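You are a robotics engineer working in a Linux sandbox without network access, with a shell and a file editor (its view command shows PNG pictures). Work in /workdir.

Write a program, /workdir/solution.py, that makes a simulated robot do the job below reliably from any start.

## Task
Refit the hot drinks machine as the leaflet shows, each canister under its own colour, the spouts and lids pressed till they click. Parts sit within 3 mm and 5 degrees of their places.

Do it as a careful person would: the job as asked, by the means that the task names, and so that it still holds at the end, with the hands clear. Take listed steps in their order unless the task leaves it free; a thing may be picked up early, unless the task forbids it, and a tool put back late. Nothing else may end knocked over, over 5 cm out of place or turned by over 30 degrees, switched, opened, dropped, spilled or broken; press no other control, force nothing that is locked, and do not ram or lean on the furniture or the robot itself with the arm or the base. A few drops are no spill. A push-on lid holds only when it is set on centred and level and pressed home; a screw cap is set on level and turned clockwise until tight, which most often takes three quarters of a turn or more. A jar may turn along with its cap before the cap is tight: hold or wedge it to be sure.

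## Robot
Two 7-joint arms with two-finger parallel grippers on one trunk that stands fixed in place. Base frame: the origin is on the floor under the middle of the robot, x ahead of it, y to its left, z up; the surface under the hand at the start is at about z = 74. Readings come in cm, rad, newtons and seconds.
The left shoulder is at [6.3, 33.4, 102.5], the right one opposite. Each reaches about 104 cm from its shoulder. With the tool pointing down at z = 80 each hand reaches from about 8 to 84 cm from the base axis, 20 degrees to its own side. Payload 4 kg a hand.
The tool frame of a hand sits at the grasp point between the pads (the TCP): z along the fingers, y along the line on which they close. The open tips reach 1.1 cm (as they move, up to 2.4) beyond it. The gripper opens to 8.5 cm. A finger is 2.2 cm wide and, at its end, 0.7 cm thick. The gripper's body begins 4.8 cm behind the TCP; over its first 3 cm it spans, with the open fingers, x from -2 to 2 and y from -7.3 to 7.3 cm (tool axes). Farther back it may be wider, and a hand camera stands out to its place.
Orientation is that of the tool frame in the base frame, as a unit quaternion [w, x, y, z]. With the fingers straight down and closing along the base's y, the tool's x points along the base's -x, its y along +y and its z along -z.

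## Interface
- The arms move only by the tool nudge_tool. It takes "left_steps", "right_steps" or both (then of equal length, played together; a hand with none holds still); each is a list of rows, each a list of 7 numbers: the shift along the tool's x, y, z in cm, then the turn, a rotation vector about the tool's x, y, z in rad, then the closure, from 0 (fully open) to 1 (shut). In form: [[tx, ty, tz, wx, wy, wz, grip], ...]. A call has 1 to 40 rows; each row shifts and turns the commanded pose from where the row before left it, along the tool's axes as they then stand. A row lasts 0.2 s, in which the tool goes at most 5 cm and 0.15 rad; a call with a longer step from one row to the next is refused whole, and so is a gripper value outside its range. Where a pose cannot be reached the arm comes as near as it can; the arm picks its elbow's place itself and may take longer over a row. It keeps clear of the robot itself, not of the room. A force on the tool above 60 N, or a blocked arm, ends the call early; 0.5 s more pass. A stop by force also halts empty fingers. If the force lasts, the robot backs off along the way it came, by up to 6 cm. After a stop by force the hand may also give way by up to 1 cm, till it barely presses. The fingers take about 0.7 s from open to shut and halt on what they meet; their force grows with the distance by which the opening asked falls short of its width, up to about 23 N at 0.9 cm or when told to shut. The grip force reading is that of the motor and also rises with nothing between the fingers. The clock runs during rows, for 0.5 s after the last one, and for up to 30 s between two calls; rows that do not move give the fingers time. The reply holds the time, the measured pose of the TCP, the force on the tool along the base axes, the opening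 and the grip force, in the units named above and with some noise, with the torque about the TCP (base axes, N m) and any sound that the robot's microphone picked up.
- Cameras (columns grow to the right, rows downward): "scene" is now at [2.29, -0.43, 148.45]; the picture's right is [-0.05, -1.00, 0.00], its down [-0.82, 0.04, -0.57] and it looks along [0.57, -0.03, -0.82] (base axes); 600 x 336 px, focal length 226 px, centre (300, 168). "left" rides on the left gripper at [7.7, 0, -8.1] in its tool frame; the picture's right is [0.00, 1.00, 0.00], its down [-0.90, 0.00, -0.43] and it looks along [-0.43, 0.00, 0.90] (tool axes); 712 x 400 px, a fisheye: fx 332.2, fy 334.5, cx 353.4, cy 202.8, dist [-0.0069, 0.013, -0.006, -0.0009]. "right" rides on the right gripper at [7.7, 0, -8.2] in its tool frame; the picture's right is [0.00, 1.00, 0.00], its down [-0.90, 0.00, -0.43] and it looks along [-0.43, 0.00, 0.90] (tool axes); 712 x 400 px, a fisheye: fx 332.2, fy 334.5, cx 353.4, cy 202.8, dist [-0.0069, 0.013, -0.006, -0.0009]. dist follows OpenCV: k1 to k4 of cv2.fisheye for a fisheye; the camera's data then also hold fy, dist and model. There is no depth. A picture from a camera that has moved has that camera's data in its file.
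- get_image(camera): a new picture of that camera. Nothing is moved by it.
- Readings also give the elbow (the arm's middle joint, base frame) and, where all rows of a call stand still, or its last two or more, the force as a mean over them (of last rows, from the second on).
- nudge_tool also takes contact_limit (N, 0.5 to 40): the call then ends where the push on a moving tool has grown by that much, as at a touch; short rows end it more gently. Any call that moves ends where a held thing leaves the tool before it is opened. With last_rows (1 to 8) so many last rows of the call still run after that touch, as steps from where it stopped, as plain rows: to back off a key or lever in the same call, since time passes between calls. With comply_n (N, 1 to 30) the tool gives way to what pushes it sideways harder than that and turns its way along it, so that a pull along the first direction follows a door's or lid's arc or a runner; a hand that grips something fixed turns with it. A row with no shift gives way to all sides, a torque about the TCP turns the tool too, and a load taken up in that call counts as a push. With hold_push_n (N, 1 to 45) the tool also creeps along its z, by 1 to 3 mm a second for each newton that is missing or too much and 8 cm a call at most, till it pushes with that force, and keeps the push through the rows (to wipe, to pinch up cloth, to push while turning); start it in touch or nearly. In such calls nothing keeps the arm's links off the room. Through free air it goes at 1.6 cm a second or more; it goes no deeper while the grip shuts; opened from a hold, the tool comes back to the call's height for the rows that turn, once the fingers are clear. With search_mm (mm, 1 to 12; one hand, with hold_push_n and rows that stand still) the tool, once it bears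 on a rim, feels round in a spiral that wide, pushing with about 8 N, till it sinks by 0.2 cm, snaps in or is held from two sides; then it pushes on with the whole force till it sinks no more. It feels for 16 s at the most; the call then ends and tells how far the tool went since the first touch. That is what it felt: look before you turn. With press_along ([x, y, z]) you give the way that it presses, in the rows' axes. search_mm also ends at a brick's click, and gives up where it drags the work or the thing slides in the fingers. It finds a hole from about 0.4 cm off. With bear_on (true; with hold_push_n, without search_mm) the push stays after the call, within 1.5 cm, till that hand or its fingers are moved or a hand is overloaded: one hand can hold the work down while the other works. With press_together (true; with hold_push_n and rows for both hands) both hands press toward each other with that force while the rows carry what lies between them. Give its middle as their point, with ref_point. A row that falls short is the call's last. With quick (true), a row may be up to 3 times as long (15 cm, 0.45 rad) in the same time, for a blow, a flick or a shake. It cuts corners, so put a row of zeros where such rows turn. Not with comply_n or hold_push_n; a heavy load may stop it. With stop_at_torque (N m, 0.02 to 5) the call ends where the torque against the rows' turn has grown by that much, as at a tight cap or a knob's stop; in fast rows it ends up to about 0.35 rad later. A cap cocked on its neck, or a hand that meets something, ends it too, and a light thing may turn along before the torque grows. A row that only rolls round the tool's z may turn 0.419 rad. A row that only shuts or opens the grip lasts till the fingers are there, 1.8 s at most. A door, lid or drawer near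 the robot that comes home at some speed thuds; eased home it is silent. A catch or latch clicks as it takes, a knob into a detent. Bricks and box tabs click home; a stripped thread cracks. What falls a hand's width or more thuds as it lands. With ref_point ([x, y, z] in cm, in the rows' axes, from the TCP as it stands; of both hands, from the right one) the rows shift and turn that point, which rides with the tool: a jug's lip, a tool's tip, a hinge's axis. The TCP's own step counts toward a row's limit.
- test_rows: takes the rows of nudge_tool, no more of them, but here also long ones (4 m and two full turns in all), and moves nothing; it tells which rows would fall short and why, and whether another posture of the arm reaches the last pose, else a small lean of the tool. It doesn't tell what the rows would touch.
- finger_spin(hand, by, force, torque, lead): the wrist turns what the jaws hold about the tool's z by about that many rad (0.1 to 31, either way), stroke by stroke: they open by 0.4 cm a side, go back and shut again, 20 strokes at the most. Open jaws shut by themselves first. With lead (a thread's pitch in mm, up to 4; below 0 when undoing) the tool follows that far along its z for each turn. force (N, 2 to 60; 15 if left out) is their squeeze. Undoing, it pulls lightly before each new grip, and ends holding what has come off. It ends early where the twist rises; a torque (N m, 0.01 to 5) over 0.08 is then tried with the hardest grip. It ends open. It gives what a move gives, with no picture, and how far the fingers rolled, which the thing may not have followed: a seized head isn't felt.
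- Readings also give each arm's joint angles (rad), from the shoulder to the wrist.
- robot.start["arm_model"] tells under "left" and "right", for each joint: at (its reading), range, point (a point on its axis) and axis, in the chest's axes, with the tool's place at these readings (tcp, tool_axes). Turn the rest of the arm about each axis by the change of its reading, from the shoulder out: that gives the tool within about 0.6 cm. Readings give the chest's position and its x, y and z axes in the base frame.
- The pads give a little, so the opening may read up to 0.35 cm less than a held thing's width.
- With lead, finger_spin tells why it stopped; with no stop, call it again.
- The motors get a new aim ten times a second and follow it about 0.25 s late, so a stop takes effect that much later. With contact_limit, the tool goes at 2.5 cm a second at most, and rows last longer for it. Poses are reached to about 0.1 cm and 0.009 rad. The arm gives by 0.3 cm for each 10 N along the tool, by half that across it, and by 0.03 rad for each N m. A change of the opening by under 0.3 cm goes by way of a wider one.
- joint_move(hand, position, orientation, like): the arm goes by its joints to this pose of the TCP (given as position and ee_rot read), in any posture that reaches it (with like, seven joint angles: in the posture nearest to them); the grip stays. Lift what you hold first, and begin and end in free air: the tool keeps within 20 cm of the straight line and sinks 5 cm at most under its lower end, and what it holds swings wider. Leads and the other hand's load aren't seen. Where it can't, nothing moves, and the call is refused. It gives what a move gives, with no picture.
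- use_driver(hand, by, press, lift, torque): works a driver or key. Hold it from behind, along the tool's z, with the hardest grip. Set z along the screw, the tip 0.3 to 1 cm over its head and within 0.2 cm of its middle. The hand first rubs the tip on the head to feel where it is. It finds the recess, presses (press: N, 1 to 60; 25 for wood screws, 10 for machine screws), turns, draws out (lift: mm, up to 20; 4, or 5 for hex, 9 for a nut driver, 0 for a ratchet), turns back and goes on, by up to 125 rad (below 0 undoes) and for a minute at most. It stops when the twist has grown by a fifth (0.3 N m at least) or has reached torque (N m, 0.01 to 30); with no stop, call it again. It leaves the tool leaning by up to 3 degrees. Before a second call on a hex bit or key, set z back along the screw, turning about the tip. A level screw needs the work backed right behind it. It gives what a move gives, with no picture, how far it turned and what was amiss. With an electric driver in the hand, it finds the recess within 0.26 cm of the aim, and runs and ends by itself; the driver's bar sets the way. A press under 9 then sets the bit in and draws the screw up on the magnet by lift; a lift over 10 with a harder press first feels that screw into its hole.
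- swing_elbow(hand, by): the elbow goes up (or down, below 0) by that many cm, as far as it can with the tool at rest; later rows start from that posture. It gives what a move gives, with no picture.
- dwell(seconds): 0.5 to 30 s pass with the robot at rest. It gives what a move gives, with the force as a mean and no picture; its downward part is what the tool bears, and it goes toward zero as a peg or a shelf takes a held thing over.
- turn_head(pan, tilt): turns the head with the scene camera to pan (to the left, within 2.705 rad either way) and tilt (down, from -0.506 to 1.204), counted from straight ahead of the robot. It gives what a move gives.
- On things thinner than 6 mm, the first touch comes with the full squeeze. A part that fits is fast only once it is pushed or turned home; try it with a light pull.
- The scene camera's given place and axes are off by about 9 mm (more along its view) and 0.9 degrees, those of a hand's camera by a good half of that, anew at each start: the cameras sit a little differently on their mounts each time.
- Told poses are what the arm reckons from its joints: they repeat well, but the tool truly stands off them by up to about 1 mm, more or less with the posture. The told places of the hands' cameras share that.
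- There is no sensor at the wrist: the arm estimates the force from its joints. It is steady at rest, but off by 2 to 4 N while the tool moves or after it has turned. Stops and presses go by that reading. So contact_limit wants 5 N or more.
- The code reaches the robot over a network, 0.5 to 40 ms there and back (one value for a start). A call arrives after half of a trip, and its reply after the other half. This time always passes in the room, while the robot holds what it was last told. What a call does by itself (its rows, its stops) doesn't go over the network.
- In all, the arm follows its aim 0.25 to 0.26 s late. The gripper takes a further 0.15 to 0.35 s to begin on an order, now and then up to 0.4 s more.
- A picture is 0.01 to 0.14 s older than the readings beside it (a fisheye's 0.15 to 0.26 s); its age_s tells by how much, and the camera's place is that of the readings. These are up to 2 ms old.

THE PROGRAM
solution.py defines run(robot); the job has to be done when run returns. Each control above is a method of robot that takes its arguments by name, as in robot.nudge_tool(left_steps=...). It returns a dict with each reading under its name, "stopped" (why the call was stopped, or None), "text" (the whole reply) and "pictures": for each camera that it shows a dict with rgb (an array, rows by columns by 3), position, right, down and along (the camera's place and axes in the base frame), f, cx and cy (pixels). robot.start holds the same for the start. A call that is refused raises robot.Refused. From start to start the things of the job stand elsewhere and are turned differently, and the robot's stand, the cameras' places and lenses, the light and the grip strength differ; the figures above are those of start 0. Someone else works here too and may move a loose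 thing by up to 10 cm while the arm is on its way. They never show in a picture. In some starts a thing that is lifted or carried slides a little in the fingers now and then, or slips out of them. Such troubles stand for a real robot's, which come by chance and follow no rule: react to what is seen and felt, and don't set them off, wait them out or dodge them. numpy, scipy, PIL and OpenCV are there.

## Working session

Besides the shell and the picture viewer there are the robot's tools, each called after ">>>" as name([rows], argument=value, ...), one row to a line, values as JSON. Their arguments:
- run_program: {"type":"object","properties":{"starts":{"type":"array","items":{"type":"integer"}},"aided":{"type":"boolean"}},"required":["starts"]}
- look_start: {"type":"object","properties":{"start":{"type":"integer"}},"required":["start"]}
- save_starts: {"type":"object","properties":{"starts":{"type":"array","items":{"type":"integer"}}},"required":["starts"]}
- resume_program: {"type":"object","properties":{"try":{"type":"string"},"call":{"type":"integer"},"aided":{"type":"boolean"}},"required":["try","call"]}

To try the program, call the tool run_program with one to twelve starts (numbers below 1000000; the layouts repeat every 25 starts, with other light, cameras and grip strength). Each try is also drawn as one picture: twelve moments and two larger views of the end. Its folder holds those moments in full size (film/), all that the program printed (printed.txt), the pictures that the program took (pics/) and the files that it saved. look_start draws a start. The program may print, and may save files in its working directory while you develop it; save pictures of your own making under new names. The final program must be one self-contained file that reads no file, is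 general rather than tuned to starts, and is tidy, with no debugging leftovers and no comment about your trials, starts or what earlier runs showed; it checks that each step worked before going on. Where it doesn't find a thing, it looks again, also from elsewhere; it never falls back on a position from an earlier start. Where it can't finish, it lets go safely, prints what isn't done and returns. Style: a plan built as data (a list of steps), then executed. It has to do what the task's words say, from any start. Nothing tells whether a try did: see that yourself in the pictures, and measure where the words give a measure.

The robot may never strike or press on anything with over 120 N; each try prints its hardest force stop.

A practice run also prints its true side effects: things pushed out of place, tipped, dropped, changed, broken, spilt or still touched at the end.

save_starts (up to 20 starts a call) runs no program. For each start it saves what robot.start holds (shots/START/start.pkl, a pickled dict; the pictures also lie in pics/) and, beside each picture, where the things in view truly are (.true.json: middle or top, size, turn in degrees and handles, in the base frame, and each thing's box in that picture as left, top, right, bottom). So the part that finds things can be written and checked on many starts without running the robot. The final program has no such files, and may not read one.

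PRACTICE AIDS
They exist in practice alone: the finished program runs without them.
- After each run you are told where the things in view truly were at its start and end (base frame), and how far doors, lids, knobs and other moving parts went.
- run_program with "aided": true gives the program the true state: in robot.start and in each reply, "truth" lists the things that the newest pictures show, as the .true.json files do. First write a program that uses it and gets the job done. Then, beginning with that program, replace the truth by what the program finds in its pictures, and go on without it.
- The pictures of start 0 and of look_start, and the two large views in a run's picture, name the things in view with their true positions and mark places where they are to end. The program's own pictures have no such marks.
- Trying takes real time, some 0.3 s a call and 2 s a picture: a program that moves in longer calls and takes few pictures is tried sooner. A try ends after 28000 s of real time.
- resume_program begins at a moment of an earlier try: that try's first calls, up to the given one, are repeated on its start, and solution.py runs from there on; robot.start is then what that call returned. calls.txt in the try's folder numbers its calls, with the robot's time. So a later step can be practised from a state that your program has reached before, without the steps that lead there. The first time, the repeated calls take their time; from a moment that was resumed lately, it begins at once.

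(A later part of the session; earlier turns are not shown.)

```bash
cd /workdir; ls -la . src dev runs; wc -l src/* dev/*.py
```

```text
.:
total 48
drwxr-xr-x  8 agent agent  4096 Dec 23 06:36 .
drwxr-xr-x 22 root  root   4096 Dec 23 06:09 ..
drwxr-xr-x  2 agent agent  4096 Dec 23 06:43 dev
drwxr-xr-x  2 agent agent  4096 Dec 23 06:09 pics
drwxr-xr-x  9 agent agent  4096 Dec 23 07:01 runs
drwxr-xr-x 27 agent agent  4096 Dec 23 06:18 shots
-rw-r--r--  1 agent agent 14887 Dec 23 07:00 solution.py
drwxr-xr-x  2 agent agent  4096 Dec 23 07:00 src
drwxr-xr-x  3 agent agent  4096 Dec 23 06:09 start0

dev:
total 52
drwxr-xr-x 2 agent agent 4096 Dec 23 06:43 .
drwxr-xr-x 8 agent agent 4096 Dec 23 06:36 ..
-rw-r--r-- 1 agent agent 2020 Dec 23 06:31 ba.py
-rw-r--r-- 1 agent agent 3272 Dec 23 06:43 base.py
-rw-r--r-- 1 agent agent  293 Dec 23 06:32 cal0.pkl
-rw-r--r-- 1 agent agent 1255 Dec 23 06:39 cal0b.pkl
-rw-r--r-- 1 agent agent 1382 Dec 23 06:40 cal0c.pkl
-rw-r--r-- 1 agent agent 1942 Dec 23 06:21 cam.py
-rw-r--r-- 1 agent agent 2600 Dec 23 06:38 dims.py
-rw-r--r-- 1 agent agent 1700 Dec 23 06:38 eng.py
-rw-r--r-- 1 agent agent 1849 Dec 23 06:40 fitm.py
-rw-r--r-- 1 agent agent 2605 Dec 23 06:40 fitp.py
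-rw-r--r-- 1 agent agent 1934 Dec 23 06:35 rd.py

runs:
total 36
drwxr-xr-x 9 agent agent 4096 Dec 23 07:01 .
drwxr-xr-x 8 agent agent 4096 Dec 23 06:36 ..
drwxr-xr-x 3 agent agent 4096 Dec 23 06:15 002_start1
drwxr-xr-x 4 agent agent 4096 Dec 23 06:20 004_start0
drwxr-xr-x 4 agent agent 4096 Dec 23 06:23 005_start0
drwxr-xr-x 4 agent agent 4096 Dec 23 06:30 006_start0
drwxr-xr-x 4 agent agent 4096 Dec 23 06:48 007_start0
drwxr-xr-x 4 agent agent 4096 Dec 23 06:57 008_start0
drwxr-xr-x 4 agent agent 4096 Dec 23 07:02 009_start0

src:
total 28
drwxr-xr-x 2 agent agent 4096 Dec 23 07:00 .
drwxr-xr-x 8 agent agent 4096 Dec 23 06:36 ..
-rw-r--r-- 1 agent agent 6163 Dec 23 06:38 a_geom.py
-rw-r--r-- 1 agent agent 7592 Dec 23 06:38 b_vision.py
-rw-r--r-- 1 agent agent 2877 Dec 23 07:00 d_arm.py
  160 src/a_geom.py
  130 src/b_vision.py
   52 src/d_arm.py
   45 dev/ba.py
   55 dev/base.py
   35 dev/cam.py
   38 dev/dims.py
   32 dev/eng.py
   21 dev/fitm.py
   32 dev/fitp.py
   37 dev/rd.py
  637 total
```

```bash
cd /workdir; cat src/a_geom.py src/b_vision.py src/d_arm.py
```

```text
import functools
import itertools
from dataclasses import dataclass

import cv2
import numpy as np
from scipy import ndimage
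from scipy.spatial import ConvexHull
from scipy.spatial.transform import Rotation

TABLE = 74.0
HANDS = ("left", "right")


# ---------------------------------------------------------------- poses (4 x 4, cm and degrees)

def shift(x=0.0, y=0.0, z=0.0):
    pose = np.eye(4)
    pose[:3, 3] = x, y, z
    return pose


def turn(axis, degrees):
    pose = np.eye(4)
    pose[:3, :3] = Rotation.from_euler(axis, degrees, degrees=True).as_matrix()
    return pose


def twist(vector):
    """The pose of a shift (cm) and a rotation vector (rad)."""
    pose = shift(*vector[:3])
    pose[:3, :3] = Rotation.from_rotvec(vector[3:]).as_matrix()
    return pose


def untwist(pose):
    return np.r_[pose[:3, 3], Rotation.from_matrix(pose[:3, :3]).as_rotvec()]


def inverse(pose):
    back = np.eye(4)
    back[:3, :3] = pose[:3, :3].T
    back[:3, 3] = -pose[:3, 3] @ pose[:3, :3]
    return back


def apply(pose, points):
    return np.asarray(points, float) @ pose[:3, :3].T + pose[:3, 3]


def unit(vectors):
    return vectors / (np.linalg.norm(vectors, axis=-1, keepdims=True) + 1e-12)


def apart(a, b):
    """Distance (cm) and angle (degrees) between two poses."""
    step = untwist(inverse(a) @ b)
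    return np.linalg.norm(step[:3]), np.degrees(np.linalg.norm(step[3:]))


def yaw_of(pose):
    return np.degrees(np.arctan2(pose[1, 0], pose[0, 0]))


def pointing(yaw=0.0, lean=0.0):
    """Fingers down and the camera toward the robot; lean tips the fingers away from the camera."""
    return turn("z", yaw) @ turn("y", 180 - lean)


# ---------------------------------------------------------------- shapes

class Solid:
    """A convex piece in one paint, with points spread along its edges."""

    def __init__(self, corners, paint=None, spacing=0.5):
        self.corners, self.paint = np.array(corners, float), paint
        hull = ConvexHull(self.corners)
        self.planes = np.unique(hull.equations.round(5), axis=0)
        self.middle = self.corners.mean(0)
        self.radius = np.linalg.norm(self.corners - self.middle, axis=1).max()
        ends, shares, faces = [], [], []
        for a, others in enumerate(hull.neighbors):
            for k, b in enumerate(others):
                normals = hull.equations[[a, b], :3]
                if a < b and normals[0] @ normals[1] < 0.9999:
                    pair = np.delete(hull.simplices[a], k)
                    count = max(1, round(np.linalg.norm(np.subtract(*self.corners[pair])) / spacing))
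                    ends += [pair] * count
                    faces += [normals] * count
                    shares += list((np.arange(count) + 0.5) / count)
        self.ends, self.shares, self.faces = np.array(ends), np.array(shares)[:, None], np.array(faces)
        first, second = self.corners[self.ends[:, 0]], self.corners[self.ends[:, 1]]
        self.points, self.tangents = first + (second - first) * self.shares, unit(second - first)

    def gap(self, points):
        """How far points lie outside (at least); below zero inside."""
        return (points @ self.planes[:, :3].T + self.planes[:, 3]).max(-1)

    def hit(self, origin, rays):
        """How far along each ray the piece begins; infinite for a miss."""
        reach = np.full(len(rays), np.inf)
        to_middle = self.middle - origin
        near = to_middle @ to_middle - (rays @ to_middle) ** 2 < self.radius ** 2
        if near.any():
            slope = rays[near] @ self.planes[:, :3].T + 1e-12
            steps = -(self.planes[:, :3] @ origin + self.planes[:, 3]) / slope
            enter = np.where(slope < 0, steps, 0).max(1)
            leave = np.where(slope > 0, steps, np.inf).min(1)
            reach[near] = np.where(enter < leave, enter, np.inf)
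        return reach


def box(xs, ys, zs, paint=None, spacing=0.5):
    return Solid(list(itertools.product(xs, ys, zs)), paint, spacing)


def lathe(profile, paint=None, at=(0, 0), sides=24):
    """A body of revolution about an upright axis; the profile lists (radius, height)."""
    angles = np.arange(sides) * 2 * np.pi / sides
    swell = 2 / (1 + np.cos(np.pi / sides))
    return Solid([(at[0] + swell * r * np.cos(a), at[1] + swell * r * np.sin(a), z)
                  for r, z in profile for a in angles], paint, 0.35)


def first_hit(bodies, origin, rays):
    """Distance to the first of the bodies [(solids, pose)] along each ray, and that solid's paint."""
    reach, paint = np.full(len(rays), np.inf), np.full(len(rays), "", "U8")
    for solids, pose in bodies:
        start, directions = apply(inverse(pose), origin), rays @ pose[:3, :3]
        for solid in solids:
            distance = solid.hit(start, directions)
            paint[distance < reach] = solid.paint or "other"
            reach = np.minimum(reach, distance)
    return reach, paint


@functools.lru_cache(maxsize=None)
def gripper(opening):
    """The hand as solids in the tool frame, its jaws that wide."""
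    half = opening / 2
    tip = fingertip(opening)
    crank = np.arcsin(3.7 / 5.75) - np.arcsin((half - 0.57) / 5.75) - 0.12
    knuckle = 3.06 + 3.17 * np.cos(crank), -8.35 + 3.17 * np.sin(crank)
    solids = []
    for side in (-1, 1):
        for width, outline in (
                (1.1, [(half, tip), (half + 0.75, tip), (half + 1.5, tip - 2.4), (half + 1.5, tip - 3.8),
                       (half, tip - 3.8)]),
                (1.45, [(half + 0.2, tip - 3.7), (half + 1.6, tip - 3.4), (half + 3.2, tip - 4.7),
                        (half + 3.0, tip - 5.7), (half + 0.2, tip - 5.0)]),
                (2.0, [(half + 0.1, tip - 4.1), (half + 1.3, tip - 3.9), (half + 3.2, tip - 5.0),
                       (knuckle[0] + 1.0, knuckle[1] + 0.6), (knuckle[0] + 0.8, knuckle[1] - 0.9),
                       (3.0, -9.4), (0.6, -7.6)])):
            solids.append(Solid([(x, side * y, z) for x in (-width, width) for y, z in outline], spacing=0.8))
    return solids


def fingertip(opening):
    """How far the fingertips reach beyond the TCP."""
    return np.sqrt(5.75 ** 2 - (opening / 2 - 0.57) ** 2) - 3.3
# ---------------------------------------------------------------- pictures

# Weights of the relative steps in red, green and blue that mark the way into each paint.
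PAINTS = {"black": (-0.2, -0.35, -0.15), "shade": (-0.9, -1.0, -0.3), "grey": (0.6, 1.0, 0.4),
          "blue": (-0.8, 0.0, 0.8), "yellow": (0.4, 0.4, -0.8), "red": (1.0, -0.7, -0.3),
          "green": (-1.0, 1.5, -0.5), "teal": (-1.0, 0.5, 0.5), "steel": (0.6, 1.0, 0.4)}
EITHER_WAY = ("grey", "steel")


class View:
    """A picture of a hand's fisheye camera, with the pose and opening of that hand."""

    def __init__(self, picture, hand, tool, opening):
        self.hand, self.tool, self.opening = hand, tool, opening
        self.rgb = cv2.GaussianBlur(np.asarray(picture["rgb"], np.uint8), (0, 0), 0.6)
        axes = np.array([picture["right"], picture["down"], picture["along"]], float).T
        self.told = shift(*picture["position"])
        self.told[:3, :3] = Rotation.from_matrix(axes).as_matrix()
        self.pose = self.told
        self.focal = np.array([picture["f"], picture["fy"]], float)
        self.centre = np.array([picture["cx"], picture["cy"]], float) - 0.5
        self.distortion = np.r_[np.array(picture["dist"], float)[::-1], 1.0]

    def pixels(self, local):
        """Where points given in the camera's axes show."""
        radius = np.hypot(local[..., 0], local[..., 1]) + 1e-9
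        angle = np.minimum(np.arctan2(radius, local[..., 2]), 1.5)
        scale = angle * np.polyval(self.distortion, angle ** 2) / radius
        return self.centre + self.focal * local[..., :2] * scale[..., None]

    def project(self, points):
        return self.pixels(apply(inverse(self.pose), points))

    def shows(self, pixels, border=6):
        size = np.array(self.rgb.shape[1::-1])
        return (((pixels > border) & (pixels < size - 1 - border)).all(-1)
                & (np.linalg.norm((pixels - self.centre) / self.focal, axis=-1) < 0.98))

    def colours(self, pixels):
        flat = pixels.reshape(len(pixels), -1, 2).astype(np.float32)
        values = cv2.remap(self.rgb, flat, None, cv2.INTER_LINEAR, borderMode=cv2.BORDER_REPLICATE)
        return values.reshape(pixels.shape[:-1] + (3,)).astype(np.float32)

    def fingers(self):
        return gripper(round(self.opening, 1)), self.tool


class Outline:
    """The points of a shape's edges that a view should show, in the shape's own frame."""

    def __init__(self, solids, pose, view, others=()):
        self.view = view
        eye = apply(inverse(pose), view.pose[:3, 3])
        found = []
        for number, solid in enumerate(solids):
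            if solid.paint not in PAINTS:
                continue
            rays = unit(solid.points - eye)
            facing = np.einsum("nfk,nk->nf", solid.faces, rays) < 0
            keep = facing.sum(1) == 1
            if solid.paint == "grey":
                keep = facing.any(1) & (solid.points[:, 2] > 0.05)
                for other in solids:
                    keep &= (other is solid) | (other.gap(solid.points) > 0.05)
            outward = unit(np.cross(solid.tangents, rays))
            outward *= np.where((outward * solid.faces.sum(1)).sum(1) < 0, -1, 1)[:, None]
            found.append((solid.points[keep], solid.tangents[keep], outward[keep],
                          np.full(keep.sum(), solid.paint, "U8"), np.c_[np.full(keep.sum(), number), np.flatnonzero(keep)]))
        points, tangents, outward, paints, ids = map(np.concatenate, zip(*found))
        reach = np.linalg.norm(points - eye, axis=1)
        aside = outward * (1.6 * reach / view.focal[0])[:, None]
        rays = unit(np.r_[points - aside, points + aside] - eye) @ pose[:3, :3].T
        depth, met = first_hit([(solids, pose), view.fingers(), *others], view.pose[:3, 3], rays)
        (inner_depth, outer_depth), (inner, outer) = depth.reshape(2, -1), met.reshape(2, -1)
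        keep = (inner == paints) & (outer_depth > reach - 0.6) & view.shows(view.project(apply(pose, points)))
        keep &= np.where(paints == "grey", inner_depth > reach - 0.6, outer != paints)
        self.points, self.tangents, self.outward, self.ids = points[keep], tangents[keep], outward[keep], ids[keep]
        self.weights = np.array([PAINTS[paint] for paint in paints[keep]], np.float32).reshape(-1, 3)
        self.either_way = np.isin(paints[keep], EITHER_WAY)

    def steps(self, to_camera, reach):
        """Pixels, their outward normals, and the strength of an edge at each offset along those."""
        pixels, ahead, beside = (self.view.pixels(apply(to_camera, self.points + 0.05 * step))
                                 for step in (0, self.tangents, self.outward))
        along = unit(ahead - pixels)
        normals = along[:, ::-1] * (1, -1)
        normals *= np.where((normals * (beside - pixels)).sum(1) < 0, -1, 1)[:, None]
        offsets = np.arange(-reach - 1, reach + 2)[:, None, None]
        spots = (pixels[:, None, None] + offsets * normals[:, None, None]
                 + np.array([-2, -0.7, 0.7, 2])[:, None] * along[:, None, None])
        profile = self.view.colours(spots).mean(2)
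        level = (profile.max(1) + profile.min(1)) / 2 + 12
        strength = np.einsum("nlc,nc->nl", profile[:, :-2] - profile[:, 2:], self.weights / level)
        return pixels, normals, np.where(self.either_way[:, None], abs(strength), strength)

    def match(self, to_camera, width):
        """Pixels, normals, the offset to the most likely edge, and its strength."""
        reach = int(2.2 * width) + 2
        pixels, normals, strength = self.steps(to_camera, reach)
        before, middle, after = strength[:, :-2], strength[:, 1:-1], strength[:, 2:]
        offsets = np.arange(1 - reach, reach) + np.clip(
            (after - before) / (2 * (2 * middle - before - after) + 1e-6), -0.5, 0.5)
        peaks = np.where((middle >= before) & (middle > after) & (middle > 0.05), middle, 0)
        best = np.arange(len(pixels)), (np.minimum(peaks, 0.5) * np.exp(-0.5 * (offsets / width) ** 2)).argmax(1)
        return pixels, normals, offsets[best], peaks[best]


def fit(outlines, to_camera, spreads, widths):
    """The parameters with which to_camera(view, parameters) lays the outlines on the pictures' edges."""
    spreads = np.asarray(spreads, float)
    values, nudges = np.zeros(len(spreads)), np.diag(spreads * 1e-3)
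    outlines = [outline for outline in outlines if len(outline.points)]
    information = np.diag(spreads ** -2.0)
    for width in widths if outlines else ():
        slopes, offsets, weights = [], [], []
        for outline in outlines:
            view = outline.view
            pixels, normals, offset, strength = outline.match(to_camera(view, values), width)
            moved = np.array([view.pixels(apply(to_camera(view, values + nudge), outline.points)) for nudge in nudges])
            slopes.append(((moved - pixels) * normals).sum(2).T / nudges.diagonal())
            offsets.append(offset)
            weights.append(np.minimum(strength / 0.25, 1))
        slopes, offsets, weights = map(np.concatenate, (slopes, offsets, weights))
        step = np.zeros(len(spreads))
        for scale in np.array([1.0, 0.6, 0.4, 0.3]) * width + 0.2:
            trust = weights / (1 + ((offsets - slopes @ step) / scale) ** 2) ** 1.5 / max(1.0, width / 2) ** 2 / 4
            information = (slopes.T * trust) @ slopes + np.diag(spreads ** -2.0)
            step = np.linalg.solve(information, (slopes.T * trust) @ offsets - values / spreads ** 2)
        values += step
    return values, np.sqrt(np.linalg.inv(information).diagonal())
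# ---------------------------------------------------------------- the arms' joints

class Arm:
    """Kinematics of one arm, for many postures at once."""

    def __init__(self, start, hand):
        model = start["arm_model"][hand]
        chest = shift(*start["chest position"])
        chest[:3, :3] = np.array(start["chest axes"]).T
        self.zero = np.array(model["at"])
        self.low, self.high = np.array(model["range"]).T
        self.points = apply(chest, model["point"])
        self.axes = unit(np.array(model["axis"])) @ chest[:3, :3].T
        self.tool = shift(*model["tcp"])
        self.tool[:3, :3] = Rotation.from_matrix(np.array(model["tool_axes"]).T).as_matrix()
        self.tool = chest @ self.tool
        self.side = 1 if hand == "left" else -1

    def forward(self, joints):
        """Tool poses, and a point on each joint's axis with that axis."""
        joints = np.atleast_2d(joints)
        pose = np.tile(np.eye(4), (len(joints), 1, 1))
        points, axes = [], []
        for point, axis, angle in zip(self.points, self.axes, (joints - self.zero).T):
            points.append(pose[:, :3, :3] @ point + pose[:, :3, 3])
            axes.append(pose[:, :3, :3] @ axis)
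            cross = np.cross(np.eye(3), axis)
            step = np.tile(np.eye(4), (len(joints), 1, 1))
            step[:, :3, :3] += np.sin(angle)[:, None, None] * cross + (1 - np.cos(angle))[:, None, None] * (cross @ cross)
            step[:, :3, 3] = point - step[:, :3, :3] @ point
            pose = pose @ step
        return pose @ self.tool, np.stack(points, 1), np.stack(axes, 1)

    def solve(self, poses, seeds, rounds=25, margin=0.08):
        """The postures next to the seeds that give the poses, and which of them do."""
        poses = np.reshape(poses, (-1, 4, 4))
        low, high = self.low + margin, self.high - margin
        joints = np.clip(np.broadcast_to(seeds, (len(poses), 7)), low, high)
        for _ in range(rounds):
            tools, points, axes = self.forward(joints)
            error = np.c_[(poses[:, :3, 3] - tools[:, :3, 3]) / 30,
                          Rotation.from_matrix(poses[:, :3, :3] @ tools[:, :3, :3].transpose(0, 2, 1)).as_rotvec()]
            size = np.linalg.norm(error, axis=1)
            if size.max() < 1e-3:
                break
            slopes = np.concatenate([np.cross(axes, tools[:, None, :3, 3] - points) / 30, axes], 2)
            for _ in range(2):
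                step = (slopes @ np.linalg.solve(slopes.transpose(0, 2, 1) @ slopes + 2e-3 * np.eye(6),
                                                 error[..., None]))[..., 0]
                slopes = slopes * ~(((joints >= high) & (step > 0)) | ((joints <= low) & (step < 0)))[..., None]
            joints = np.clip(joints + step / np.maximum(1, abs(step).max(1, keepdims=True) / 0.4), low, high)
        return joints, size < 3e-3
```

```bash
cd /workdir; cat dev/eng.py dev/fitm.py dev/fitp.py dev/base.py
```

```text
import glob,pickle,json,sys
for _f in sorted(glob.glob('/workdir/src/[a-d]_*.py')): exec(compile(open(_f).read(),_f,'exec'))
from base import quat_R
def show(im,f='/tmp/v.png'): cv2.imwrite(f,np.ascontiguousarray(im[:,:,::-1]))
def sheet(ims,k):
    ims=list(ims)
    while len(ims)%k: ims.append(ims[0]*0)
    return np.vstack([np.hstack(ims[i:i+k]) for i in range(0,len(ims),k)])
def oldviews(run,X=None):
    out=[]
    for n,h,r in pickle.load(open(f'/workdir/runs/{run}/shots.pkl','rb')):
        v=View(r['pictures'][h],h,np.eye(4),8.53); v.name=n
        CT=np.eye(4); CT[:3,:3]=np.array([[0,-0.9028,-0.43],[1,0,0],[0,-0.43,0.9028]]); CT[:3,3]=(7.69,0.04,-8.15) if h=='right' else (7.69,-0.07,-8.1)
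        v.tool=v.told@inverse(CT)
        if X: v.pose=v.told@twist(X[h])
        out.append(v)
    return out
def draw(view,items,k=2,crop=None,gamma=0.7,width=1.5):
    """items: (outline, pose)"""
    im=(255*(view.rgb/255.)**gamma).astype(np.uint8)
    im=cv2.resize(im,None,fx=k,fy=k,interpolation=cv2.INTER_CUBIC); allp=[]
    for o,pose in items:
        if not len(o.points): continue
        px,n,off,st=o.match(inverse(view.pose)@pose,width); allp.append(px)
        for p,f,s in zip(px,off,st):
            cv2.circle(im,tuple(int(v) for v in np.round(((p+.5)*k-.5)*4)),5,(0,255,0) if s>0 and abs(f)<1 else (255,0,0),-1,cv2.LINE_AA,2)
    if crop:
        P=np.concatenate(allp)*k if allp else np.array([[300.,200],[400,300]])*k
        c=(P.min(0)+P.max(0))/2; h=max((P.max(0)-P.min(0)).max()*0.62,30)
        M=np.array([[crop/2/h,0,crop/2-c[0]*crop/2/h],[0,crop/2/h,crop/2-c[1]*crop/2/h]])
        im=cv2.warpAffine(im,M,(crop,crop),flags=cv2.INTER_AREA)
    return im[::-1,::-1]
from dims import *
def build(W,bf,bt,sf,st,sb,df,dt,tf,tb,tt,ri,ro,rf,rb,rt,fl,ki,kw,kt,ly,si,so,s0,s1,sh,f0,f1,fw,fh,b0,b1,pi,po,p0,p1,hr,hx,sc,sm,bc,rz,bz,sr):
    S=[box((bf,df),(-W,W),(0,bt),'grey',1),box((df,tf),(-W,W),(0,dt),'grey',1),box((sf,df),(-W,W),(sb,st),'grey',1),box((tf,tb),(-W,W),(0,tt),'grey',1),box((ki,df),(-kw,kw),(bz,kt),'black')]
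    for s,c in ((1,'green'),(-1,'red')):
        S.append(Solid([(x,s*y,z) for z in (bz,rt) for x,y in ((rf,ro),(rf,ri+fl),(rf+1.2,ri),(rb,ri),(rb,ro))],'black'))
        S.append(box((sf-0.03,sf+0.1),(s*pi,s*po),(p0,p1),c))
        S.append(lathe([(hr,sr-0.1),(hr,sr+0.02)],'steel',(hx,s*ly)))
        for q in (-1,1): S.append(Solid([(x,s*ly+q*y,z) for x in (s0,s1) for y,z in ((si,rz),(si,sm),(si+sc,sh),(so,sh),(so,rz))],'black'))
        S.append(box((f0,f1),(s*ly-fw,s*ly+fw),(rz,fh),'black'))
        S.append(Solid([(x,s*ly+y,z) for y in (-fw,fw) for x,z in ((b0,rz),(b0,sm),(b0+bc,sh),(b1,sh),(b1,rz))],'black'))
    return S
par=dict(W=10,bf=-6.6,bt=1.0,sf=-3.15,st=12.35,sb=11.15,df=4.3,dt=19.35,tf=16.8,tb=23.7,tt=39.0,ri=8.15,ro=9.8,rf=-6.5,rb=2.0,rt=2.3,fl=0.5,ki=1.9,kw=8.7,kt=2.3,ly=4.4,si=2.95,so=3.5,s0=5.85,s1=14.7,sh=20.6,f0=4.7,f1=5.1,fw=2.4,fh=19.85,b0=15.4,b1=16.0,pi=1.42,po=7.38,p0=11.3,p1=12.2,hr=1.4,hx=0,sc=0.3,sm=20,bc=0.3,rz=19.42,bz=1.05,sr=12.4)
if __name__=='__main__':
    X=pickle.load(open('cal0b.pkl','rb'))[0]
    V=[v for v in oldviews('006_start0') if v.name in('mach','deck','tower')]+oldviews('005_start0')[7:]
    pose=shift(51.72,0,74)
    par,pose,X,E=fitdims(build,par,V,pose,X,freepose=(0,0.1,0,0,0,0),widths=(2.5,2,1.5,1.5,1.2,1.2),viewsig=(.05,.0008),fixed=('hx',))
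    print(X)
    pickle.dump((X,par),open('cal0c.pkl','wb'))
    sol=build(**par)
    show(sheet([draw(v,[(Outline(sol,pose,v),pose)],k=2,crop=600) for v in [V[3],V[11],V[-4]]],3))
from dims import *
X=pickle.load(open('cal0c.pkl','rb'))[0]
V=oldviews('006_start0'); V5=oldviews('005_start0')
def tray(l,w,h): return [box((-w,w),(-l,l),(0,h),'black')]
def grille(l,w,t,a,b,h): return [box((-w,w),(-l,l),(0,t),'steel'),box((-a,a),(-b,b),(t,h),'black',0.3)]
def trap(r,h,z0,r0): return [lathe([(r,z0),(r,h)],'blue'),lathe([(r0,0),(r0,z0)],'blue')]
def funnel(r,h,r1,z1,r0,z0,ri,r2): return [lathe([(r0,0),(r0,z0)],'steel'),lathe([(r2,z0),(r1,z1),(r,h-0.05)],'steel'),lathe([(ri,h-0.1),(ri,h)],'shade')]
def spout(r,h,z0,r0,z1,r1): return [lathe([(r,z0),(r,h)],'black'),lathe([(r1,0),(r0,z1),(r0,z0)],'black')]
def chute(r,h,z0,r0,l,w,z1,z2): return [lathe([(r0,0),(r,z0),(r,h)],'yellow'),box((0,l),(-w,w),(z1,z2),'yellow')]
def lid(l,w,z0,z1,a,b,h): return [box((-l,l),(-w,w),(z0,z1),'black'),box((-l+.5,l-.5),(-w+.5,w-.5),(0,z0),'black'),box((-a,a),(-b,b),(z1,h),'black')]
def can(l,w,h,o,oz,r,H,tl,tw):
    a=np.arange(16)*np.pi/8
    return [box((-l,l),(-w,w),(0,h),'red'),Solid([(x,r*np.cos(t),oz+r*np.sin(t)) for x in (-l,-o) for t in a],'red',0.35),box((-tl,tl),(-tw,tw),(h,H),'steel')]
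def holder(l,w,t,s,r,h): return [box((-w,w),(-l,l),(0,t),'teal')]+[lathe([(r,t),(r,h)],'teal',(0,q*s)) for q in (-1,1)]
sel=lambda *n:[v for v in V if v.name in n]
jobs=[('tray',tray,dict(l=8,w=4,h=2.6),sel('tray'),shift(37.2,-23.9,74)@turn('z',2)),
('grille',grille,dict(l=7.6,w=3.6,t=.3,a=1.4,b=.5,h=2),sel('grille')+V5[8:11],shift(36.8,-4.3,74)@turn('z',1)),
('trap',trap,dict(r=2.85,h=1.8,z0=.6,r0=2.3),sel('trap')[:1]+sel('trap')[2:]+V5[7:12],shift(47,-14.6,74)),
('funnel',funnel,dict(r=2.8,h=4.4,r1=2.7,z1=3,r0=1.9,z0=1.2,ri=2.55,r2=2.05),sel('funnel'),shift(56.7,-28.2,74)),
('spout',spout,dict(r=1.6,h=4.6,z0=2.7,r0=.75,z1=.8,r1=.5),sel('spout'),shift(47.1,-38.9,74)),
('chute',chute,dict(r=1.6,h=4.4,z0=1,r0=1.3,l=4.1,w=1.4,z1=2,z2=4.3),sel('chute')+V5[8:12],shift(39.2,8.8,74)@turn('z',231)@shift(-1.2)),
('lid',lid,dict(l=5.1,w=2.9,z0=.7,z1=1,a=2,b=.5,h=2.5),sel('lid'),shift(40.1,27.9,74)@turn('z',74)),
('can',can,dict(l=5,w=2.8,h=2,o=7.7,oz=2.9,r=1,H=10.5,tl=5,tw=2.8),sel('can')[:3]+V5[8:9]+V5[11:14],shift(46.9,16.7,74)@turn('z',182)@shift(1.35)),
('holder',holder,dict(l=6.8,w=2.4,t=.4,s=4.5,r=1.35,h=3.4),V5[7:12]+sel('funnel'),shift(65,-22.5,74)),
]
ims=[]
for n,b,par,vs,pose in jobs:
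    print(n,np.round(pose[:3,3],2))
    par,pose,_,_=fitdims(b,par,vs,pose,X,freepose=(.5,.5,0,0,0,.03),mountsig=1e-4,widths=(5,4,3,2,2,1.5,1.5),prior=.3)
    sol=b(**par)
    ims+=[draw(v,[(Outline(sol,pose,v),pose)],k=3,crop=300) for v in (vs[1],vs[2])]
show(sheet(ims,6),'/tmp/v2.png')
import numpy as np, pickle, time, cv2
from scipy.spatial.transform import Rotation as Rot

def quat_R(q): return Rot.from_quat([q[1],q[2],q[3],q[0]]).as_matrix()
def R_quat(R):
    x,y,z,w=Rot.from_matrix(R).as_quat(); return [float(w),float(x),float(y),float(z)]
def Rz(a): return Rot.from_euler('z',a,degrees=True).as_matrix()
def Ry(a): return Rot.from_euler('y',a,degrees=True).as_matrix()
def Rx(a): return Rot.from_euler('x',a,degrees=True).as_matrix()
DOWN=np.diag([-1.,1,-1])
CAM=np.array([7.7,0,-8.1])
def tool(yaw=0,pitch=0): return Rz(yaw)@Ry(-pitch)@DOWN
class B:
    def __init__(s,robot):
        s.r=robot; s.last=robot.start; s.grip={'left':0,'right':0}; s.shots=[]
    def pose(s,h): return np.array(s.last[h+'_position']),quat_R(s.last[h+'_ee_rot'])
    def rows(s,h,p,R,grip=None,step=4.0,rs=0.12):
        p0,R0=s.pose(h); p=np.array(p,float)
        if grip is not None: s.grip[h]=grip
        rv=Rot.from_matrix(R0.T@R).as_rotvec()
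        n=max(1,int(np.ceil(max(np.linalg.norm(p-p0)/step,np.linalg.norm(rv)/rs))))
        out=[];Rc=R0
        for i in range(n):
            out.append([*map(float,Rc.T@(p-p0)/n),*map(float,rv/n),s.grip[h]]); Rc=Rc@Rot.from_rotvec(rv/n).as_matrix()
        return out
    def go(s,h,p,R=None,grip=None,step=4.0,**k):
        if R is None: R=s.pose(h)[1]
        rows=s.rows(h,p,R,grip,step)
        for i in range(0,len(rows),40):
            s.last=s.r.nudge_tool(**{h+'_steps':rows[i:i+40]},**k)
            if s.last['stopped']: break
        q,Q=s.pose(h)
        if s.last['stopped'] or np.linalg.norm(q-p)>0.25: print('go',h,np.round(p,2),'err',np.round(q-p,2),np.round(np.degrees(Rot.from_matrix(Q@R.T).as_rotvec()),2),s.last['stopped'],s.last[h+'_force'])
        return s.last
    def shot(s,h,name=''):
        r=s.r.get_image(camera=h); r['pose']=s.pose(h); r['last']={k:v for k,v in s.last.items() if k!='pictures'}
        s.shots.append((name,h,r)); return r
    def camgo(s,h,c,R): return s.go(h,np.array(c)-R@CAM,R)
    def save(s): pickle.dump(s.shots,open('shots.pkl','wb'))
def tip(w): return np.sqrt(5.75**2-(w/2-0.57)**2)-3.3
def G(w): return float(np.clip(1-w/8.5,0,1))
def info(b,h,tag):
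    r=b.last; extra=[l for l in r['text'].split('\n') if not l.startswith(('left_','right_','chest','head','time','left j','right j'))]
    print(tag,r.get('time_s'),r[h+'_position'],'F',r[h+'_force'],'T',r[h+'_ft_torque'],'w',r[h+'_grip_width'],r[h+'_grip_force'],extra,[k for k in r if not k.startswith(('left','right','chest','head','time','stopped','text','pictures','truth'))])
def setgrip(b,h,g):
    b.grip[h]=g; b.last=b.r.nudge_tool(**{h+'_steps':[[0,0,0,0,0,0,g]]}); info(b,h,'grip %.2f'%g)
def rel(b,h,d,step=0.4,**k):
    p,R=b.pose(h); n=max(1,int(np.ceil(np.linalg.norm(d)/step)))
    b.last=b.r.nudge_tool(**{h+'_steps':[[*map(float,R.T@np.array(d)/n),0,0,0,b.grip[h]]]*n},**k); info(b,h,f'rel {d} {k}')
def press(b,h,f,d=(0,0,-1),n=8,**k):
    p,R=b.pose(h)
    b.last=b.r.nudge_tool(**{h+'_steps':[[0,0,0,0,0,0,b.grip[h]]]*n},hold_push_n=f,press_along=[float(x) for x in R.T@np.array(d)],**k); info(b,h,f'press {f}')
def truth(b,h,name):
    r=b.shot(h,name)
    print('TRUTH',[(t['name'],t['centre'],t['yaw'],t['tilt'],t['foot_top_z']) for t in r.get('truth',[]) if name in t['name']])
```

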